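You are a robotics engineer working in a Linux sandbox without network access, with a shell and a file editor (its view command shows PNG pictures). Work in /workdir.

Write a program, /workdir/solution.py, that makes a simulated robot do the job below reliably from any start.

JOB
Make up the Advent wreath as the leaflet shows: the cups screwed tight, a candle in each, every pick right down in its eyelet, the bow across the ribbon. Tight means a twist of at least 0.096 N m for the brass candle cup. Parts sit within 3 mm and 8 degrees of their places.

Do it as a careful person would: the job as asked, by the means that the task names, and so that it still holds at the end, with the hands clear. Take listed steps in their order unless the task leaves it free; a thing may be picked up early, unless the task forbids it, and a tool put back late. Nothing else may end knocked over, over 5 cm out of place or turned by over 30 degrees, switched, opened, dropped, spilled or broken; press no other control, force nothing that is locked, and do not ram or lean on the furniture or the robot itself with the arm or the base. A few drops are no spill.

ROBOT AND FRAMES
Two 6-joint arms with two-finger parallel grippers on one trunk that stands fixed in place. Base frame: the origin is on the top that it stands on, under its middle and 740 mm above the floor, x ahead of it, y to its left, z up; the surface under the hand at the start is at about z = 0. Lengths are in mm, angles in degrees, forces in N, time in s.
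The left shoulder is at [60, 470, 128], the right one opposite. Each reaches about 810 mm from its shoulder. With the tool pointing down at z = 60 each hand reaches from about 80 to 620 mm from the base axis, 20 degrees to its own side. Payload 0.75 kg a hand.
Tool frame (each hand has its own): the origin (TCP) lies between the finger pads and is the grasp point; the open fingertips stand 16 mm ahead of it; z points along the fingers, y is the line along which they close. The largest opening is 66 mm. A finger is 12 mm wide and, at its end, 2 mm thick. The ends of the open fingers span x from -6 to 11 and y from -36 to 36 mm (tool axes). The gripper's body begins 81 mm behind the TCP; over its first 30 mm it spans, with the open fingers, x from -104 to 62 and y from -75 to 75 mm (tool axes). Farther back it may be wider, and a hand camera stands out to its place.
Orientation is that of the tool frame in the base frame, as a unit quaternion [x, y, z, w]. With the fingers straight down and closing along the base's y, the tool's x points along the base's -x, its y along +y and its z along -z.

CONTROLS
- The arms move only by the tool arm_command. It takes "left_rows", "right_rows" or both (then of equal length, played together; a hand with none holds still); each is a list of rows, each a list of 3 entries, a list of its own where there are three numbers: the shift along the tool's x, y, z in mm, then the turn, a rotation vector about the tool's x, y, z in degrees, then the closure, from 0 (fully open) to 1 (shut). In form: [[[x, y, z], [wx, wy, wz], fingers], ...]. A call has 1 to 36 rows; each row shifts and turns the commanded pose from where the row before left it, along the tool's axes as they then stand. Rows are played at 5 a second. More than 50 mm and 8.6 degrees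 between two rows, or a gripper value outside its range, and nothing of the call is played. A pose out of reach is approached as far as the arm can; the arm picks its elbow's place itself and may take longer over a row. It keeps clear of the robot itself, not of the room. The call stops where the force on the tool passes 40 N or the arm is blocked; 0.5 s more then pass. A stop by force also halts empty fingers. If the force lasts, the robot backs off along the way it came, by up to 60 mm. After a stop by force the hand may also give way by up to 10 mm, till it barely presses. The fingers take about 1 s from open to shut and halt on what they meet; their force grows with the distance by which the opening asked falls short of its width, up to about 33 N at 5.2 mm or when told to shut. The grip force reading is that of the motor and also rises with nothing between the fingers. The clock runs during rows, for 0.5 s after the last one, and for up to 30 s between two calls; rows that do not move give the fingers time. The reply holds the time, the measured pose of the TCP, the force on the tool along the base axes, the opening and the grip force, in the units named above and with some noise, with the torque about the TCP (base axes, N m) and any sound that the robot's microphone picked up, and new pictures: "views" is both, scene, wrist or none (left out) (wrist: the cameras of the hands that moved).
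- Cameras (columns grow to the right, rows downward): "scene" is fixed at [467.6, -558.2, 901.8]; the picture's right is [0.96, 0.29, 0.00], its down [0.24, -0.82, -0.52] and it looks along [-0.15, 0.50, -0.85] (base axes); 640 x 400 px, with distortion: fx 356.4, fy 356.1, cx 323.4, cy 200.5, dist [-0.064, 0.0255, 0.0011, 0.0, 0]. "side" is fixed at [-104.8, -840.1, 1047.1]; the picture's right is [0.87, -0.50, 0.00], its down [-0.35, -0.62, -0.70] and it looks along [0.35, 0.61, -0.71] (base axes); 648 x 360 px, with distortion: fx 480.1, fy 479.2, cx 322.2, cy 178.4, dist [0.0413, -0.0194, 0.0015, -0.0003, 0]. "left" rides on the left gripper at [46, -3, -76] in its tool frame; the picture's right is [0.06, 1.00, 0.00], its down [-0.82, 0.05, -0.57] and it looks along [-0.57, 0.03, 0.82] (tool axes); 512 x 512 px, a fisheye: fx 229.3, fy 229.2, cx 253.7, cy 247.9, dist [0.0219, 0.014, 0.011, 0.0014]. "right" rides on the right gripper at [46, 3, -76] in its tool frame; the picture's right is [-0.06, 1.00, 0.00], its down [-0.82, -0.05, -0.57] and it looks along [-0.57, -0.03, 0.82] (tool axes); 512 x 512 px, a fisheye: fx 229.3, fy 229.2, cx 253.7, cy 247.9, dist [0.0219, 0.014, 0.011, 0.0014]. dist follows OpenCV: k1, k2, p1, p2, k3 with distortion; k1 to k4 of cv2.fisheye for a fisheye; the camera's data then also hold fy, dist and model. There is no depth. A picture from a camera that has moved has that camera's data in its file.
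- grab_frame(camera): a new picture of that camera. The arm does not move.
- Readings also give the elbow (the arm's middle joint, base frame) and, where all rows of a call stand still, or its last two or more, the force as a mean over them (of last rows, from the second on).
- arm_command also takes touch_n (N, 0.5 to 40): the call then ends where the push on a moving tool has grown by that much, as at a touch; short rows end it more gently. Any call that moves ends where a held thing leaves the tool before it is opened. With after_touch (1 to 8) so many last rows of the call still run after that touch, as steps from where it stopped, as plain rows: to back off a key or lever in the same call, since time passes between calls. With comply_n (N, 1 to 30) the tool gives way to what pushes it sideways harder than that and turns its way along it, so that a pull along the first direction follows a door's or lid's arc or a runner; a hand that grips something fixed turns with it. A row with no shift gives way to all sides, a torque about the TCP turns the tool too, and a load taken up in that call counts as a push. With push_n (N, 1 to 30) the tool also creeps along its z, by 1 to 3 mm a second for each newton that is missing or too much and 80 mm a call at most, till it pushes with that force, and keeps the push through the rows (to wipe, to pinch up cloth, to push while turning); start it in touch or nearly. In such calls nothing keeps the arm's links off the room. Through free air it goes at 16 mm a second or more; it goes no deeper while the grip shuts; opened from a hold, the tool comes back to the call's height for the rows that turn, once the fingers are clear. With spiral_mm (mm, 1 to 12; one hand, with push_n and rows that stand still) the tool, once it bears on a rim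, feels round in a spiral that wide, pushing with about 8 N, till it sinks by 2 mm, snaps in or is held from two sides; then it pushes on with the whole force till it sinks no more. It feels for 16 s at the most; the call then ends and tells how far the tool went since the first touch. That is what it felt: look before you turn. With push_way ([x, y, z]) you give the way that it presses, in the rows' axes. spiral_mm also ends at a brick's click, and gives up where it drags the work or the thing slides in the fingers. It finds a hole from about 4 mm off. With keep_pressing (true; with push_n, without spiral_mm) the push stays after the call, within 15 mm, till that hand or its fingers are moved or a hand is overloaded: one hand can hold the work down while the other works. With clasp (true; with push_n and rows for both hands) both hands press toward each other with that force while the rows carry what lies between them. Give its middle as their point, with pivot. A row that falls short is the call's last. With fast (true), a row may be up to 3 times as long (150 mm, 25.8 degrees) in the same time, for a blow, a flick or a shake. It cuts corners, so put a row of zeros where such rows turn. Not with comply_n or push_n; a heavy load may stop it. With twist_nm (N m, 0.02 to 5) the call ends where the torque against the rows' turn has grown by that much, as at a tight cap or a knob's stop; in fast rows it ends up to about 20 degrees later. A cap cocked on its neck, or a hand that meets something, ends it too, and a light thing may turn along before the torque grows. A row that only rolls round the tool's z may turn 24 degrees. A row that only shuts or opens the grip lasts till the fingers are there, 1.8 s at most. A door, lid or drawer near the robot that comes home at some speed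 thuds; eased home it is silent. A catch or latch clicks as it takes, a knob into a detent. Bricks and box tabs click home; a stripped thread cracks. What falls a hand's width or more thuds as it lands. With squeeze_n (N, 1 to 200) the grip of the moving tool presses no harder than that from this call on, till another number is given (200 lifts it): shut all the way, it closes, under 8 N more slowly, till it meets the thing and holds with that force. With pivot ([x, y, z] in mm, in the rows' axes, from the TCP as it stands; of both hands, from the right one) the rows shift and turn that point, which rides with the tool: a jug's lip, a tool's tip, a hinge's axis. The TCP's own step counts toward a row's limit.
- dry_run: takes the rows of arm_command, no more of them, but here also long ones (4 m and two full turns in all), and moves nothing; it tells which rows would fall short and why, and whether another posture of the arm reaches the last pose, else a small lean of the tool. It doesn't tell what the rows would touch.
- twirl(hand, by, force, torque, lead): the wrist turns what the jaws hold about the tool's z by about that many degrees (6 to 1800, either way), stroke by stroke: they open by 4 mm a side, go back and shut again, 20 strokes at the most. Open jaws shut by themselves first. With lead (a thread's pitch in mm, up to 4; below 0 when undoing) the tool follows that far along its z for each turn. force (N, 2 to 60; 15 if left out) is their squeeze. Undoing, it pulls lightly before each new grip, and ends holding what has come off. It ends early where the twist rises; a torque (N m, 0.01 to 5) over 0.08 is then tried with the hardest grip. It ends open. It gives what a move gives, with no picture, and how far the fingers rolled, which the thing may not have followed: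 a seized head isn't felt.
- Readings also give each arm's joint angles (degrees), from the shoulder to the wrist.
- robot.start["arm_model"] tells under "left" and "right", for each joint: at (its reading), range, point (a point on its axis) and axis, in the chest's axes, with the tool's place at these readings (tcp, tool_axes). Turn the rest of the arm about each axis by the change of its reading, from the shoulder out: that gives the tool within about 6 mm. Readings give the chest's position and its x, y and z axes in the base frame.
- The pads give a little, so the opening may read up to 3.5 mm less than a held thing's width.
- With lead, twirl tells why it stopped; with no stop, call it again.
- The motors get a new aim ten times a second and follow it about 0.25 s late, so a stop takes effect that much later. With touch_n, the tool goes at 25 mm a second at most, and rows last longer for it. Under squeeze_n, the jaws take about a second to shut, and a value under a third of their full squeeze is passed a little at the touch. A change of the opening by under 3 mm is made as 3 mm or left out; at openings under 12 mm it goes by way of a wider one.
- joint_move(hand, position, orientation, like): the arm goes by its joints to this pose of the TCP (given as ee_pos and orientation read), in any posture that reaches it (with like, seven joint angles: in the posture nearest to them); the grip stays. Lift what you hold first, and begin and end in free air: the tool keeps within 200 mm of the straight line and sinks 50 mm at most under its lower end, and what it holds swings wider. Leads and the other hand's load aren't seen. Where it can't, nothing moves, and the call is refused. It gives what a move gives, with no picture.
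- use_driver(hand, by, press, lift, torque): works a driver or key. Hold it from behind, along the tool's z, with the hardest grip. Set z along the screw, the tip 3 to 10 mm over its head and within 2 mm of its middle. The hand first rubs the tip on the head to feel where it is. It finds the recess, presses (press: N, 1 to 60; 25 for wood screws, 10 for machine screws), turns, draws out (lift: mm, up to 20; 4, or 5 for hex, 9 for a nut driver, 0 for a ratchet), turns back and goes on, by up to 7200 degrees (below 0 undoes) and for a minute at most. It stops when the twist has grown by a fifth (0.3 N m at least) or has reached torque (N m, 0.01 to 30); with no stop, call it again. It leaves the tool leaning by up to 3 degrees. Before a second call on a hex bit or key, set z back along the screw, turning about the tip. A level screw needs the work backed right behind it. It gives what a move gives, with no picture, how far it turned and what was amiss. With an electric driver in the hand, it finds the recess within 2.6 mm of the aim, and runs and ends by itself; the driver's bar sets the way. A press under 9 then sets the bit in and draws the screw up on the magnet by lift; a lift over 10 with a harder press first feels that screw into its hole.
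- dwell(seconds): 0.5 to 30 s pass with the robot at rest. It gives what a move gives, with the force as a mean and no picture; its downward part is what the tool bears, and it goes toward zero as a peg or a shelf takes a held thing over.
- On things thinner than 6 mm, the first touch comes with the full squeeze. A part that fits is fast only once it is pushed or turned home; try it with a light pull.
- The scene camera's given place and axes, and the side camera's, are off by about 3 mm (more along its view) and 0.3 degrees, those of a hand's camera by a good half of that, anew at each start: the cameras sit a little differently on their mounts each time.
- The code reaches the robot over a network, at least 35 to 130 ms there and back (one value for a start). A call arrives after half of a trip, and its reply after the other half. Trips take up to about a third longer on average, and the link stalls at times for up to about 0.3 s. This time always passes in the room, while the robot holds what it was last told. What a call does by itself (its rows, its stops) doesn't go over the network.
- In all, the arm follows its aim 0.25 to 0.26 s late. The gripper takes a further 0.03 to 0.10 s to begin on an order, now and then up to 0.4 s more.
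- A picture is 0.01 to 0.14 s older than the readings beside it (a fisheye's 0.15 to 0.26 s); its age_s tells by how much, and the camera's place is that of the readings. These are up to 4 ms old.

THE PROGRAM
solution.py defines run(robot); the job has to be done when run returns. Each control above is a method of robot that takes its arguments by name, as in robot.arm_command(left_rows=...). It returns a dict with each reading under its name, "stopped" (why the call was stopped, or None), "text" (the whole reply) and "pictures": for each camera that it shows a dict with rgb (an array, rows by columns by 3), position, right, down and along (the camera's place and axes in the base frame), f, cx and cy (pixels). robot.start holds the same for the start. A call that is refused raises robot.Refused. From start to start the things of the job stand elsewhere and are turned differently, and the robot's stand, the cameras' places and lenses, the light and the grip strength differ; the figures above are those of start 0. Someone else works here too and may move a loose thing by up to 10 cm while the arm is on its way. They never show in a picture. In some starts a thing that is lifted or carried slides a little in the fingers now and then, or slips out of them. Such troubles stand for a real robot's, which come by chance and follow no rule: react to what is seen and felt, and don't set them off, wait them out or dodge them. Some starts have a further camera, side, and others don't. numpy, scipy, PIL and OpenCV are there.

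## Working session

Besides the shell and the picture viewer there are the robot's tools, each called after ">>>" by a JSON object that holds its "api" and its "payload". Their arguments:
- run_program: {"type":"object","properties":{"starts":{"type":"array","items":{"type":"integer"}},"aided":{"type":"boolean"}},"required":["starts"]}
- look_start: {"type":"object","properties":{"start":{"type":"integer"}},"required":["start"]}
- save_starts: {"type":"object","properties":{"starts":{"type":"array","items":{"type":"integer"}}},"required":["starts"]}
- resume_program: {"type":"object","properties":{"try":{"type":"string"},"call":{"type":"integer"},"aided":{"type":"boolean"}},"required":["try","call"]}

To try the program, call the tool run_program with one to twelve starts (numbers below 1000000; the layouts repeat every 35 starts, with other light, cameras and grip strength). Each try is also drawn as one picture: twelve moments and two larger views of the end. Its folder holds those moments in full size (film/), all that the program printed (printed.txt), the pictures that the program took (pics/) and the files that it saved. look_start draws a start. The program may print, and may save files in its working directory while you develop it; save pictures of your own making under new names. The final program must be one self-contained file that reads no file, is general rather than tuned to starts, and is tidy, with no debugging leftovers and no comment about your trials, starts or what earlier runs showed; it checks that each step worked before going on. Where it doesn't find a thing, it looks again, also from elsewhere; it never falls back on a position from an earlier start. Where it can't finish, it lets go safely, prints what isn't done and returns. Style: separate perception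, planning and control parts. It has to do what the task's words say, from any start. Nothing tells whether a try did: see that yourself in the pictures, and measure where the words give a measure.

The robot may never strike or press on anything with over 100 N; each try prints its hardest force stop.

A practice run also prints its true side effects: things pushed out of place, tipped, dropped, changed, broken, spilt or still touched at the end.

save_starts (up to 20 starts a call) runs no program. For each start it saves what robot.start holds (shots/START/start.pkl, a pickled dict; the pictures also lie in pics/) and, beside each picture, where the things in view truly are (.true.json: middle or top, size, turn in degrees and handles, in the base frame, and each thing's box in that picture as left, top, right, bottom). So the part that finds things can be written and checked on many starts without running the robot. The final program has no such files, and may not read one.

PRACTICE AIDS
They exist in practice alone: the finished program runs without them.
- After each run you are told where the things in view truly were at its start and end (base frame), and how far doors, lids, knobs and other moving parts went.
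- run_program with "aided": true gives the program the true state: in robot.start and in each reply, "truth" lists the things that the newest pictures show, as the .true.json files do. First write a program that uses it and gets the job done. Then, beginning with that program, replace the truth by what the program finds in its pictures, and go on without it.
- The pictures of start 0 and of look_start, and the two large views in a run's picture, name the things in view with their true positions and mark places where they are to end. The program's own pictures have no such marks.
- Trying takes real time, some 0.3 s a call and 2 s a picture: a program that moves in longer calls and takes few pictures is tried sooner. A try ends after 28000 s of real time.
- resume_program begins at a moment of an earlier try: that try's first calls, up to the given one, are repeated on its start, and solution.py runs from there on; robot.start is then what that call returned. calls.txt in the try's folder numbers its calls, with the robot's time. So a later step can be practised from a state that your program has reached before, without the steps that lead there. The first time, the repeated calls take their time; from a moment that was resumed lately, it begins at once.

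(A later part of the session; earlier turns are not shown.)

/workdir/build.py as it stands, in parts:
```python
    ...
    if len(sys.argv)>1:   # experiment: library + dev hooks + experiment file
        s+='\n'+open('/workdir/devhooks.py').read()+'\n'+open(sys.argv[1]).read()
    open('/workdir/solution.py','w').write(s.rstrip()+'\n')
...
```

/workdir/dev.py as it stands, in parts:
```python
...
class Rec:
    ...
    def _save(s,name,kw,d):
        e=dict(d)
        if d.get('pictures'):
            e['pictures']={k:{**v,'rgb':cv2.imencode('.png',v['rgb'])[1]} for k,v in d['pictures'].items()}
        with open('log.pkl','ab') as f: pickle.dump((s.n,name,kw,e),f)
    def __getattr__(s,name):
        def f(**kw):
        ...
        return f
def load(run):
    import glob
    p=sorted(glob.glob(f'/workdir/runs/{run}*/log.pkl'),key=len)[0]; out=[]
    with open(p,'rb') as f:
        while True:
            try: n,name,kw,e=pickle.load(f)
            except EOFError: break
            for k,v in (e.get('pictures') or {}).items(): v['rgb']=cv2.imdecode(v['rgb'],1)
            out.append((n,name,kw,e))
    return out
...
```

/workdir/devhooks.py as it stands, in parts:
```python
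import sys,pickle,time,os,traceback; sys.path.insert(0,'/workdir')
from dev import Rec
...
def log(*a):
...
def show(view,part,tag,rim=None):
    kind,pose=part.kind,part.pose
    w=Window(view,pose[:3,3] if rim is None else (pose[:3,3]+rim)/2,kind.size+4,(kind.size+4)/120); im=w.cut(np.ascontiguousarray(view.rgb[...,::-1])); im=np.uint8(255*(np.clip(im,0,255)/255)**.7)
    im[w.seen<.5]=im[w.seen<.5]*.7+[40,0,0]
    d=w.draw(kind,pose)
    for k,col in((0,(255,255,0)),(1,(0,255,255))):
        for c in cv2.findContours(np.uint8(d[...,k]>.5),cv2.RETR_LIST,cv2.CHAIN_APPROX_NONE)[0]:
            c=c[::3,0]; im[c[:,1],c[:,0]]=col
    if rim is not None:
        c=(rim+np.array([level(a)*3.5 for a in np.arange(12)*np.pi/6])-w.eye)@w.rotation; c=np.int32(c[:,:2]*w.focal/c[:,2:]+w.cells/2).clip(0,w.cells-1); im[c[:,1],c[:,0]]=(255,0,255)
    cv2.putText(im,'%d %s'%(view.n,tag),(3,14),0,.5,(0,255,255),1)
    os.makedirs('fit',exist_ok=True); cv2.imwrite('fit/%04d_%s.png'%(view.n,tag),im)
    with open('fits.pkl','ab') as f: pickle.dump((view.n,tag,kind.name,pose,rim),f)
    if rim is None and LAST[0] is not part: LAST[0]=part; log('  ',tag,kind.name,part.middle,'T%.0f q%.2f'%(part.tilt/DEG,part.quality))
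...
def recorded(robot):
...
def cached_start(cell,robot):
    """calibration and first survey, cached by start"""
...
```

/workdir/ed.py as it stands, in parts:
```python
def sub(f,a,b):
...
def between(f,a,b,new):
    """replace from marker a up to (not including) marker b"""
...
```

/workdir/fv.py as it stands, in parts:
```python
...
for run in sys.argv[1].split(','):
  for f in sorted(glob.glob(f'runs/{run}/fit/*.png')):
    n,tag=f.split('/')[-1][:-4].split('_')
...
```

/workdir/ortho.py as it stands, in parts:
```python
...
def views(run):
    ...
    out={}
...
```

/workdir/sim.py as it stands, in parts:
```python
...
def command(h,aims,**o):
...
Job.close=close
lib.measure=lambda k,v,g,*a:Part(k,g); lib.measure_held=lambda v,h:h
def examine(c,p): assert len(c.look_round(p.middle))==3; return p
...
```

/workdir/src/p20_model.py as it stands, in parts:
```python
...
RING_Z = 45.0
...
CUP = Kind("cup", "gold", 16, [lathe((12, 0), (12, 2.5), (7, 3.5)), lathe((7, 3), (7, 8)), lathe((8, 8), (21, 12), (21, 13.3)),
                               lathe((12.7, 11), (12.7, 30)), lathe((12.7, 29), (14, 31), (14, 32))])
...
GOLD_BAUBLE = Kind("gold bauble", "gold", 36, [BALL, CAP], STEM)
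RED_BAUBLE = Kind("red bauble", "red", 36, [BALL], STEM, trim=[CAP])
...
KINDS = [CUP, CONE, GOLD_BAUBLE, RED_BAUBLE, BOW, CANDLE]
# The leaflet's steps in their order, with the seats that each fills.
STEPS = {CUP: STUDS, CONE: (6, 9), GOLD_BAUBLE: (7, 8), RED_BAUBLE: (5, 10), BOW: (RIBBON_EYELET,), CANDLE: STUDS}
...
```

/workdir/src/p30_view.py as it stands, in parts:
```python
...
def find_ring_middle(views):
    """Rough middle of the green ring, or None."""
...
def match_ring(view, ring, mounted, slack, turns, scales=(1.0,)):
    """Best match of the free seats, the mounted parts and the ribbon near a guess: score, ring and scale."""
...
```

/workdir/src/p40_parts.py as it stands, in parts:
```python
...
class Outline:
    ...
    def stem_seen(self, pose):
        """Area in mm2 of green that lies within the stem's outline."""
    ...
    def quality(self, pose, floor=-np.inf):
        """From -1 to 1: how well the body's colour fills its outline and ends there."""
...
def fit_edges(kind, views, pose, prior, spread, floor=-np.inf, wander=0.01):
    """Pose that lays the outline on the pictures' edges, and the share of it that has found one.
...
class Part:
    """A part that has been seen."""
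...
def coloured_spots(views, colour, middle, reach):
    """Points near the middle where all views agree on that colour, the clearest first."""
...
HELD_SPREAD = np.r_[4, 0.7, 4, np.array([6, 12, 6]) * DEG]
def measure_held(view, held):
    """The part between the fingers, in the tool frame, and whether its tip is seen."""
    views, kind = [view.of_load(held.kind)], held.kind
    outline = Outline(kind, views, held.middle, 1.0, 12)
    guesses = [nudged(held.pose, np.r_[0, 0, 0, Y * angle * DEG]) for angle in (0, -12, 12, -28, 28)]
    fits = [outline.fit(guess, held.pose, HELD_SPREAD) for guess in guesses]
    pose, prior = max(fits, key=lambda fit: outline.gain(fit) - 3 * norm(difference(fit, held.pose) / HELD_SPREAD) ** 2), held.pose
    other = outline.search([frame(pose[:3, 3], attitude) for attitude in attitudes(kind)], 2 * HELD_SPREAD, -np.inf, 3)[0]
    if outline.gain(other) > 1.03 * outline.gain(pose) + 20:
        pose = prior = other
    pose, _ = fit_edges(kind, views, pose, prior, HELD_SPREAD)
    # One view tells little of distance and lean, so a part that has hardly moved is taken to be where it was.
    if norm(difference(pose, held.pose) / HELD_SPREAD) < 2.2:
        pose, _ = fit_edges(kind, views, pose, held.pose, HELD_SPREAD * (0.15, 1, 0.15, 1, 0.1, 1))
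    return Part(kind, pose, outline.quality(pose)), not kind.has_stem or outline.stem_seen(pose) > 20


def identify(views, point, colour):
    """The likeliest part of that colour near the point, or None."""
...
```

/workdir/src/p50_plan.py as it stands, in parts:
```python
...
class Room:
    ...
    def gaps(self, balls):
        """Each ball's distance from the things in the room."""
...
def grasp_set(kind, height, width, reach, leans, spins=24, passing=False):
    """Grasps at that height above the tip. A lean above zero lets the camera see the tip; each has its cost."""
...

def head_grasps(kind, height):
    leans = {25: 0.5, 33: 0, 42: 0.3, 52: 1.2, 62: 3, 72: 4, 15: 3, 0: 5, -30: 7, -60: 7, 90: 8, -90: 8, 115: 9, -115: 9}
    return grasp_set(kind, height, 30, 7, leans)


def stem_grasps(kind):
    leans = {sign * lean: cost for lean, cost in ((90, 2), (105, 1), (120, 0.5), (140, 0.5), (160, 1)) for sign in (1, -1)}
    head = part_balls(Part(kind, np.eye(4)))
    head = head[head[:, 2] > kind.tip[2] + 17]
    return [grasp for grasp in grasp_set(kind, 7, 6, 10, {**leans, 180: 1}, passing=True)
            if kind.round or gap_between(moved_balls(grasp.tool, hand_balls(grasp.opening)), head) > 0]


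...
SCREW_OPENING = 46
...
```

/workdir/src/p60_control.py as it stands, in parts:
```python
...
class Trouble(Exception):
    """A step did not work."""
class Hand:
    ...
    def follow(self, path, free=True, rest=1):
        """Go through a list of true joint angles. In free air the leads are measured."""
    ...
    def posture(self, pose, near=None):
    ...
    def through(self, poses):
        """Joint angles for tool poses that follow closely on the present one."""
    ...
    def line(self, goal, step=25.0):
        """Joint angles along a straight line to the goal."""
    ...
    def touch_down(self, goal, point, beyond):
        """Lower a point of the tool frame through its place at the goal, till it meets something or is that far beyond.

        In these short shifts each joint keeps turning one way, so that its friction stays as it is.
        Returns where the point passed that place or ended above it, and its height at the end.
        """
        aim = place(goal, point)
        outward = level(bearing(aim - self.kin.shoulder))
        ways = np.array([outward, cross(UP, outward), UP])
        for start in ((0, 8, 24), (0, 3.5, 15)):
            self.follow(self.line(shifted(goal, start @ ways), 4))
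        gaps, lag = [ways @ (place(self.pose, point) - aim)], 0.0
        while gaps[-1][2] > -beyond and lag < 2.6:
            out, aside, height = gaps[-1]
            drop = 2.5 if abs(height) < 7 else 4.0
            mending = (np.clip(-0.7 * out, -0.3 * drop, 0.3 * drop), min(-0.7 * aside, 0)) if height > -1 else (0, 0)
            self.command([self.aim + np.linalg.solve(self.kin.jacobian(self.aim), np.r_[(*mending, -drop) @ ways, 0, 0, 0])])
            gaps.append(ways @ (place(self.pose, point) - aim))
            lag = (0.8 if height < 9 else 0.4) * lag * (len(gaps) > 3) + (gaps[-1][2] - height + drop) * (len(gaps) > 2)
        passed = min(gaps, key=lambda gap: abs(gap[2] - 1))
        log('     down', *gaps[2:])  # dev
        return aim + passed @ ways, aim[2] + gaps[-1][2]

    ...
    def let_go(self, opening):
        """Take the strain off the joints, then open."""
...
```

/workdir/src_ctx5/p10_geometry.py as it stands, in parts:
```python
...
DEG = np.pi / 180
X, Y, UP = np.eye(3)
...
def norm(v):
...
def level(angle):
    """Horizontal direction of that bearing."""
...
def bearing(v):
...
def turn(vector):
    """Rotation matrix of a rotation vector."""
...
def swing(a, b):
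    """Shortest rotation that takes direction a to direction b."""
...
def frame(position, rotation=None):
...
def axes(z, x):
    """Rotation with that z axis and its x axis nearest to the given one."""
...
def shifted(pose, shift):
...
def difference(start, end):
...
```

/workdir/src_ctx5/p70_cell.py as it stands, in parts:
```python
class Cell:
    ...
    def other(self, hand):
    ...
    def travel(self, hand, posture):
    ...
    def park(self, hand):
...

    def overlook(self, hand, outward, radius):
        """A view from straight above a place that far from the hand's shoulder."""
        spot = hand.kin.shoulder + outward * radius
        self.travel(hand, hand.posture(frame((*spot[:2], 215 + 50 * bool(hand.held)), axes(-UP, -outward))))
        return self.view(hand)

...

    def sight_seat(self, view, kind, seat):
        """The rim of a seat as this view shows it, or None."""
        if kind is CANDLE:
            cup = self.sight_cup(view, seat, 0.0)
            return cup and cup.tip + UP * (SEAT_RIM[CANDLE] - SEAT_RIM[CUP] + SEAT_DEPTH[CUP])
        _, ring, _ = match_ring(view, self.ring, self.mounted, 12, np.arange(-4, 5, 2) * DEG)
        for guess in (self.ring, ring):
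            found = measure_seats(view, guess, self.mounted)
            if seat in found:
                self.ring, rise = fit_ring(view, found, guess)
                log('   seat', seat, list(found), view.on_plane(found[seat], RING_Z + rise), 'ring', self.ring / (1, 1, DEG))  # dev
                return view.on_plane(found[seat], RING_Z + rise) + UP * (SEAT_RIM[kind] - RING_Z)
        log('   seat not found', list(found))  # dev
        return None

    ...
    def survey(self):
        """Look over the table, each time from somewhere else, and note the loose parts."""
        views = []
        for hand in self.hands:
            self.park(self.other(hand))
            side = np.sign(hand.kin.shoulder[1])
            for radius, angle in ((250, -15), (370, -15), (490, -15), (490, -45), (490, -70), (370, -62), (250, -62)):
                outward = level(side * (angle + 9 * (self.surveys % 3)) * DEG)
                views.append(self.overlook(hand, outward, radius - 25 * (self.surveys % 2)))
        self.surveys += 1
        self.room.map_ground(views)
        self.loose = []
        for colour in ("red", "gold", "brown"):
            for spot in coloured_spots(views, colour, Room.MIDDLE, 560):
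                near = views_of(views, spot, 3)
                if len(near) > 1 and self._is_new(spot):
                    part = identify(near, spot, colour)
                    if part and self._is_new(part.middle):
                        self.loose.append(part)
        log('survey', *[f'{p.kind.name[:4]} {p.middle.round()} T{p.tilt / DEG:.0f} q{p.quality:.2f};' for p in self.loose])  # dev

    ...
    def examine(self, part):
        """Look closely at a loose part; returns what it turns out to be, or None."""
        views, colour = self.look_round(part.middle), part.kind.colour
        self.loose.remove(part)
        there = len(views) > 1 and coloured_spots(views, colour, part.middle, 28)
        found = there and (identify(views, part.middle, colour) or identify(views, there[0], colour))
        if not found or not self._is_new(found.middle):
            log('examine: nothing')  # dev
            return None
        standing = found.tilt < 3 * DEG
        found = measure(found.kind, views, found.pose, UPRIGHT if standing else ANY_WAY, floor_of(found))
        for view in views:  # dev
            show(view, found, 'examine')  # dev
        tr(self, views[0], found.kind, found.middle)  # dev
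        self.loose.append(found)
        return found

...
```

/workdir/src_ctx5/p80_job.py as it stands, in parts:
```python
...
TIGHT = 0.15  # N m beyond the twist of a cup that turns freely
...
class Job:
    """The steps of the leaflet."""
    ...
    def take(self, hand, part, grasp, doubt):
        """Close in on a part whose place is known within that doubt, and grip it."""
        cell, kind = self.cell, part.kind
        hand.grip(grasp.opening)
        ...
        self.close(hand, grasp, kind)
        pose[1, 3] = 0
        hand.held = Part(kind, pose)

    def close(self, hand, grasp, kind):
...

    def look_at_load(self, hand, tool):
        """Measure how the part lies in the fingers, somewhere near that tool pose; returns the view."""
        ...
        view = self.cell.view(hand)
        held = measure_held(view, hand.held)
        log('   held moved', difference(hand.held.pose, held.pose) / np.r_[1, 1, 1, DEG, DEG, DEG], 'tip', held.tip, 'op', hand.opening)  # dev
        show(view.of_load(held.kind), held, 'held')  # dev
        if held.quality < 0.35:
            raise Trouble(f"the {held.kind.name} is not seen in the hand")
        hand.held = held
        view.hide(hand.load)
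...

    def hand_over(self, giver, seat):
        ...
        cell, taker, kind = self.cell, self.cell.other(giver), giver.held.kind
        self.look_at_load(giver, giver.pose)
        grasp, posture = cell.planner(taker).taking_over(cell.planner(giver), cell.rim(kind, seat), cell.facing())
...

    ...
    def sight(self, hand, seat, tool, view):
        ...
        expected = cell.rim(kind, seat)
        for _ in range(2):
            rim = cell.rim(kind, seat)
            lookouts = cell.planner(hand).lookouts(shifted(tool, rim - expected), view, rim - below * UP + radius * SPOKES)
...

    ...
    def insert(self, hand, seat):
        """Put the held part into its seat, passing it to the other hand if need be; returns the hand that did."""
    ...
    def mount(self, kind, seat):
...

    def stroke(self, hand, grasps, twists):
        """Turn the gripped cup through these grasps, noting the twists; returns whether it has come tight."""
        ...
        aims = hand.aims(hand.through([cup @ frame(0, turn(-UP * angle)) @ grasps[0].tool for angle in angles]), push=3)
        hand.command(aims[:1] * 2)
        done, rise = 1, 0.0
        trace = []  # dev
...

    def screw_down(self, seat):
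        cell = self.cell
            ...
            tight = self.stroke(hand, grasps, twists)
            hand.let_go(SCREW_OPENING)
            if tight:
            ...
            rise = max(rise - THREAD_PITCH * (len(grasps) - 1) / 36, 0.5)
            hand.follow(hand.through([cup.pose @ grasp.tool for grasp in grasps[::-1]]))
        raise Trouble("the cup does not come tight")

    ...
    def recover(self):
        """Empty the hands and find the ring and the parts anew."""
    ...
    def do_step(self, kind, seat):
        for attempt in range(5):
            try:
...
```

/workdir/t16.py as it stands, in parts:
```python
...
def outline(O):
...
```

```bash
cd /workdir && cat > /tmp/e.py <<'E'
import sys; sys.path.insert(0,'/workdir')
from ed import *
sub('p40','''        pose, _ = fit_edges(kind, views, pose, held.pose, HELD_SPREAD * (0.15, 1, 0.15, 1, 0.1, 1))
    return Part(kind, pose, outline.quality(pose)), not kind.has_stem or outline.stem_seen(pose) > 20
''','''        askew = 0.5 if kind.round and kind.has_stem else 0.02
        pose, _ = fit_edges(kind, views, pose, held.pose, HELD_SPREAD * (0.1, 0.5, 0.1, askew, 0.05, askew))
    return Part(kind, pose, outline.quality(pose)), kind not in BAUBLES or outline.stem_seen(pose) > 8
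''')
sub('p40','''in the tool frame, and whether its tip is seen."""''','''in the tool frame, and whether it shows which way it points."""''')
sub('p20','''# The leaflet's steps''','''BAUBLES = (GOLD_BAUBLE, RED_BAUBLE)
# The leaflet's steps''')
between('p50','def head_grasps','def stem_grasps','''def head_grasps(kind, height):
    leans = {25: 0.5, 33: 0, 42: 0.3, 52: 1.2, 62: 3, 72: 4, 15: 3, 90: 8}
    others = {0: 4, -30: 6, -60: 5, -90: 4, 115: 5, -115: 5}
    return grasp_set(kind, height, 30, 7, leans) + grasp_set(kind, height, 30, 7, others, passing=True)


''')
# --- control
sub('p60','''        while gaps[-1][2] > -beyond and lag < 2.6:
''','''        while gaps[-1][2] > -beyond and lag < np.clip(0.8 * gaps[-1][2], 2.8, 5.5):
''')
sub('p60','''(0.8 if height < 9 else 0.4) * lag''','''(0.8 if height < 9 else 0.5) * lag''')
# --- cell
between('p70','''    def overlook(''','''    def sight_seat''','''    def view_from(self, hand, tool):
        self.travel(hand, hand.posture(tool))
        return self.view(hand)

    def locate_ring(self, hand):
        """Find the ring anew, wherever it has got to."""
        self.park(self.other(hand))
        outward = level(bearing(self.ring[:2] - hand.kin.shoulder[:2]))
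        for slope, distance in ((32, 290), (42, 340)):
            rotation = axes(outward * np.tan(slope * DEG) - UP, -outward)
            eye = np.r_[self.ring[:2], RING_Z] - distance * rotation[:, 2]
            view = self.view_from(hand, frame(eye - rotation @ hand.kin.mount()[:3, 3], rotation))
            middle = find_ring_middle([view])
            if middle is not None:
                score, ring, _ = match_ring(view, np.r_[middle, self.ring[2]], self.mounted, 18, np.arange(-180, 180, 2) * DEG)
                log('locate ring', score, ring / (1, 1, DEG), 'was', self.ring / (1, 1, DEG))  # dev
                if score > 1.5:
                    self.ring = ring
                    return
        raise Trouble("the ring is not to be seen")

''')
sub('p70','''                views.append(self.overlook(hand, outward, radius - 25 * (self.surveys % 2)))
''','''                spot = hand.kin.shoulder + outward * (radius - 25 * (self.surveys % 2))
                views.append(self.view_from(hand, frame((*spot[:2], 215), axes(-UP, -outward))))
''')
sub('p70','''        there = len(views) > 1 and coloured_spots(views, colour, part.middle, 28)
        found = there and (identify(views, part.middle, colour) or identify(views, there[0], colour))
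''','''        there = len(views) > 1 and coloured_spots(views, colour, part.middle, 28)
        found = there and (identify(views, part.middle, colour) or identify(views, there[0], colour))
''')
# --- job
sub('p80','''        pose[1, 3] = 0
        hand.held = Part(kind, pose)
''','''        hand.held = Part(kind, frame(pose[:3, 3] * (1, 0, 1), swing(pose[:3, 2], pose[:3, 2] * (1, 0, 1)) @ pose[:3, :3]))
''')
sub('p80','''    def look_at_load(self, hand, tool):''','''    def look_at_load(self, hand, tool, roughly=False):''')
sub('p80','''        held = measure_held(view, hand.held)
''','''        held, plain = measure_held(view, hand.held)
''')
sub('p80','''        if held.quality < 0.35:
            raise Trouble(f"the {held.kind.name} is not seen in the hand")
''','''        if held.quality < 0.35 or not (plain or roughly):
            raise Trouble(f"the {held.kind.name} is not seen clearly in the hand")
''')
sub('p80','self.look_at_load(giver, giver.pose)','self.look_at_load(giver, giver.pose, roughly=True)')
between('p80','''    def stroke(''','''        hand.command(aims[:1] * 2)''','''    def stroke(self, hand, cup, span, twists):
        """Turn the gripped cup by up to that angle, noting the twists; returns whether it has come tight."""
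        start = hand.pose
        axis = cup.middle + start[:3, 1] * (start[:3, 1] @ (start[:3, 3] - cup.middle))
        poses = [frame(axis, turn(-UP * angle)) @ shifted(start, -axis) for angle in np.arange(0, span + DEG, 5 * DEG)]
        aims = hand.aims(hand.through(poses), push=2)
''')
between('p80','''        done, rise = 1, 0.0''','''    def screw_down''','''        done, rises = 1, [0.0, 0.0]
        trace = []  # dev
        while done < len(aims) and min(rises[-2:]) < TIGHT:
            count = 1 if rises[-1] > TIGHT / 3 else 4
            hand.command(aims[done:done + count])
            done += count
            rises.append(hand.twist - min(np.median(twists), 0.08))
            twists.append(hand.twist)
            trace.append('%d:%.2f' % (5 * done - 5, hand.twist))  # dev
        log('   twist', *trace[-7:], hand.force, hand.opening)  # dev
        return min(rises[-2:]) >= TIGHT

''')
between('p80','''            for _ in range(2):
                if norm(difference(hand.pose, cup.pose''','''            hand.let_go(SCREW_OPENING)''','''            for lift, step in ((7, 6), (0, 3)):
                hand.follow(hand.line(shifted(cup.pose @ grasps[0].tool, lift * UP), step))
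            log('   at', difference(cup.pose @ grasps[0].tool, hand.pose)[:3])  # dev
            self.close(hand, grasps[0], CUP)
            tight = self.stroke(hand, cup, 10 * (len(grasps) - 1) * DEG, twists)
''')
sub('p80','''            hand.follow(hand.through([cup.pose @ grasp.tool for grasp in grasps[::-1]]))
''','''            hand.follow(hand.through([shifted(cup.pose @ grasp.tool, min(5 * k, 14) * UP) for k, grasp in enumerate(grasps[::-1])]))
''')
E
python /tmp/e.py
cat > /tmp/d.py <<'E'
import sys; sys.path.insert(0,'/workdir')
from ed import *
sub('/workdir/dev.py',"cv2.imencode('.png',v['rgb'])[1]","cv2.imencode('.jpg',v['rgb'][...,::-1].copy(),[cv2.IMWRITE_JPEG_QUALITY,90,cv2.IMWRITE_JPEG_SAMPLING_FACTOR,cv2.IMWRITE_JPEG_SAMPLING_FACTOR_444])[1]")
sub('/workdir/dev.py',"        e=dict(d)\n","        e=dict(d)\n        e['text']='\\n'.join(l for l in d.get('text','').split('\\n') if not l.startswith(('left','right','chest','time_s')))\n")
sub('/workdir/dev.py',"""            for k,v in (e.get('pictures') or {}).items(): v['rgb']=cv2.imdecode(v['rgb'],1)
""","""            for k,v in list((e.get('pictures') or {}).items()): e['pictures'][k]=Lazy(v)
""")
sub('/workdir/dev.py',"def load(run):","""class Lazy(dict):
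    def __getitem__(s,k):
        v=dict.__getitem__(s,k)
        if k!='rgb': return v
        im=cv2.imdecode(v,1); return im[...,::-1].copy() if v.ravel()[0]==255 else im
def load(run):""")
sub('/workdir/devhooks.py',"cv2.imwrite('fit/%04d_%s.png'%(view.n,tag),im)","cv2.imwrite('fit/%04d_%s.jpg'%(view.n,tag),im)")
sub('/workdir/fv.py',"fit/*.png","fit/*.*")
E
python /tmp/d.py
cat > e12.py <<'E'
def run(robot):
    job=Job(recorded(robot)); c=job.cell; cached_start(c,robot); bad=0
    for kind,seat in job.to_do:
        log('=====',kind.name,seat)
        try: job.do_step(kind,seat)
        except Exception as e:
            log('EXC',traceback.format_exc()[-700:]); print(repr(e)[:200]); bad+=1
            try: job.recover()
            except Exception as e: log('EXC',traceback.format_exc()[-700:]); return
            if bad>2: return
_print=print
def print(*a):
    if not a[0].startswith('Setback'): _print(*a)
E
sed -i 's/for attempt in range(5):/for attempt in range(3):/' src/p80_job.py; sed -i 's/lib.measure_held=lambda v,h:h$/lib.measure_held=lambda v,h:(h,True)/' sim.py; python build.py e12.py; python sim.py "[0,12]" v | cut -c1-600
```

```text
0 ok sim 1808 cpu 11 flips 0 
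    cup0 grasp left cost 0.0 11 24 
    cup0 screw right lean 0 span 300 
    cup1 grasp right cost 0.8 11 35 
    cup1 screw right lean 0 span 300 
    cup2 grasp left cost 0.0 11 24 
    cup2 screw left lean 26 span 130 
    cup3 grasp left cost 4.8 11 45 
    cup3 screw left lean 0 span 300 
    pine6 grasp right cost 0.6 -3 25 
    pine9 grasp right cost 1.0 -3 25 
    gold7 grasp right cost 0.7 0 25 
    gold8 grasp right cost 0.9 0 25 
    red 5 grasp right cost 0.8 0 25 
    red 10 grasp right cost 0.9 0 25 
    bow4 grasp right cost 0.8 1 -10 
    cand0 grasp left cost 0.5 22 30 
    cand1 grasp left cost 3.2 22 45 
    cand2 grasp left cost 0.3 22 30 
    cand3 grasp left cost 0.2 22 30
12 ok sim 1791 cpu 12 flips 0 
    cup0 grasp left cost 1.1 11 24 
    cup0 screw right lean 0 span 300 
    cup1 grasp left cost 2.9 11 45 
    cup1 screw right lean 0 span 300 
    cup2 grasp right cost 0.4 11 35 
    cup2 screw right lean 34 span 140 
    cup3 grasp left cost 0.2 11 12 
    cup3 screw left lean 0 span 300 
    pine6 grasp right cost 0.5 -3 25 
    pine9 grasp right cost 1.3 -3 25 
    gold7 grasp right cost 0.8 0 25 
    gold8 grasp right cost 0.8 0 25 
    red 5 grasp right cost 1.4 0 25 
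    red 10 grasp right cost 0.9 0 25 
    bow4 grasp right cost 0.2 1 0 
    cand0 grasp left cost 1.4 22 45 
    cand1 grasp left cost 3.3 22 60 
    cand2 grasp left cost 0.4 22 30 
    cand3 grasp left cost 0.3 22 30
```

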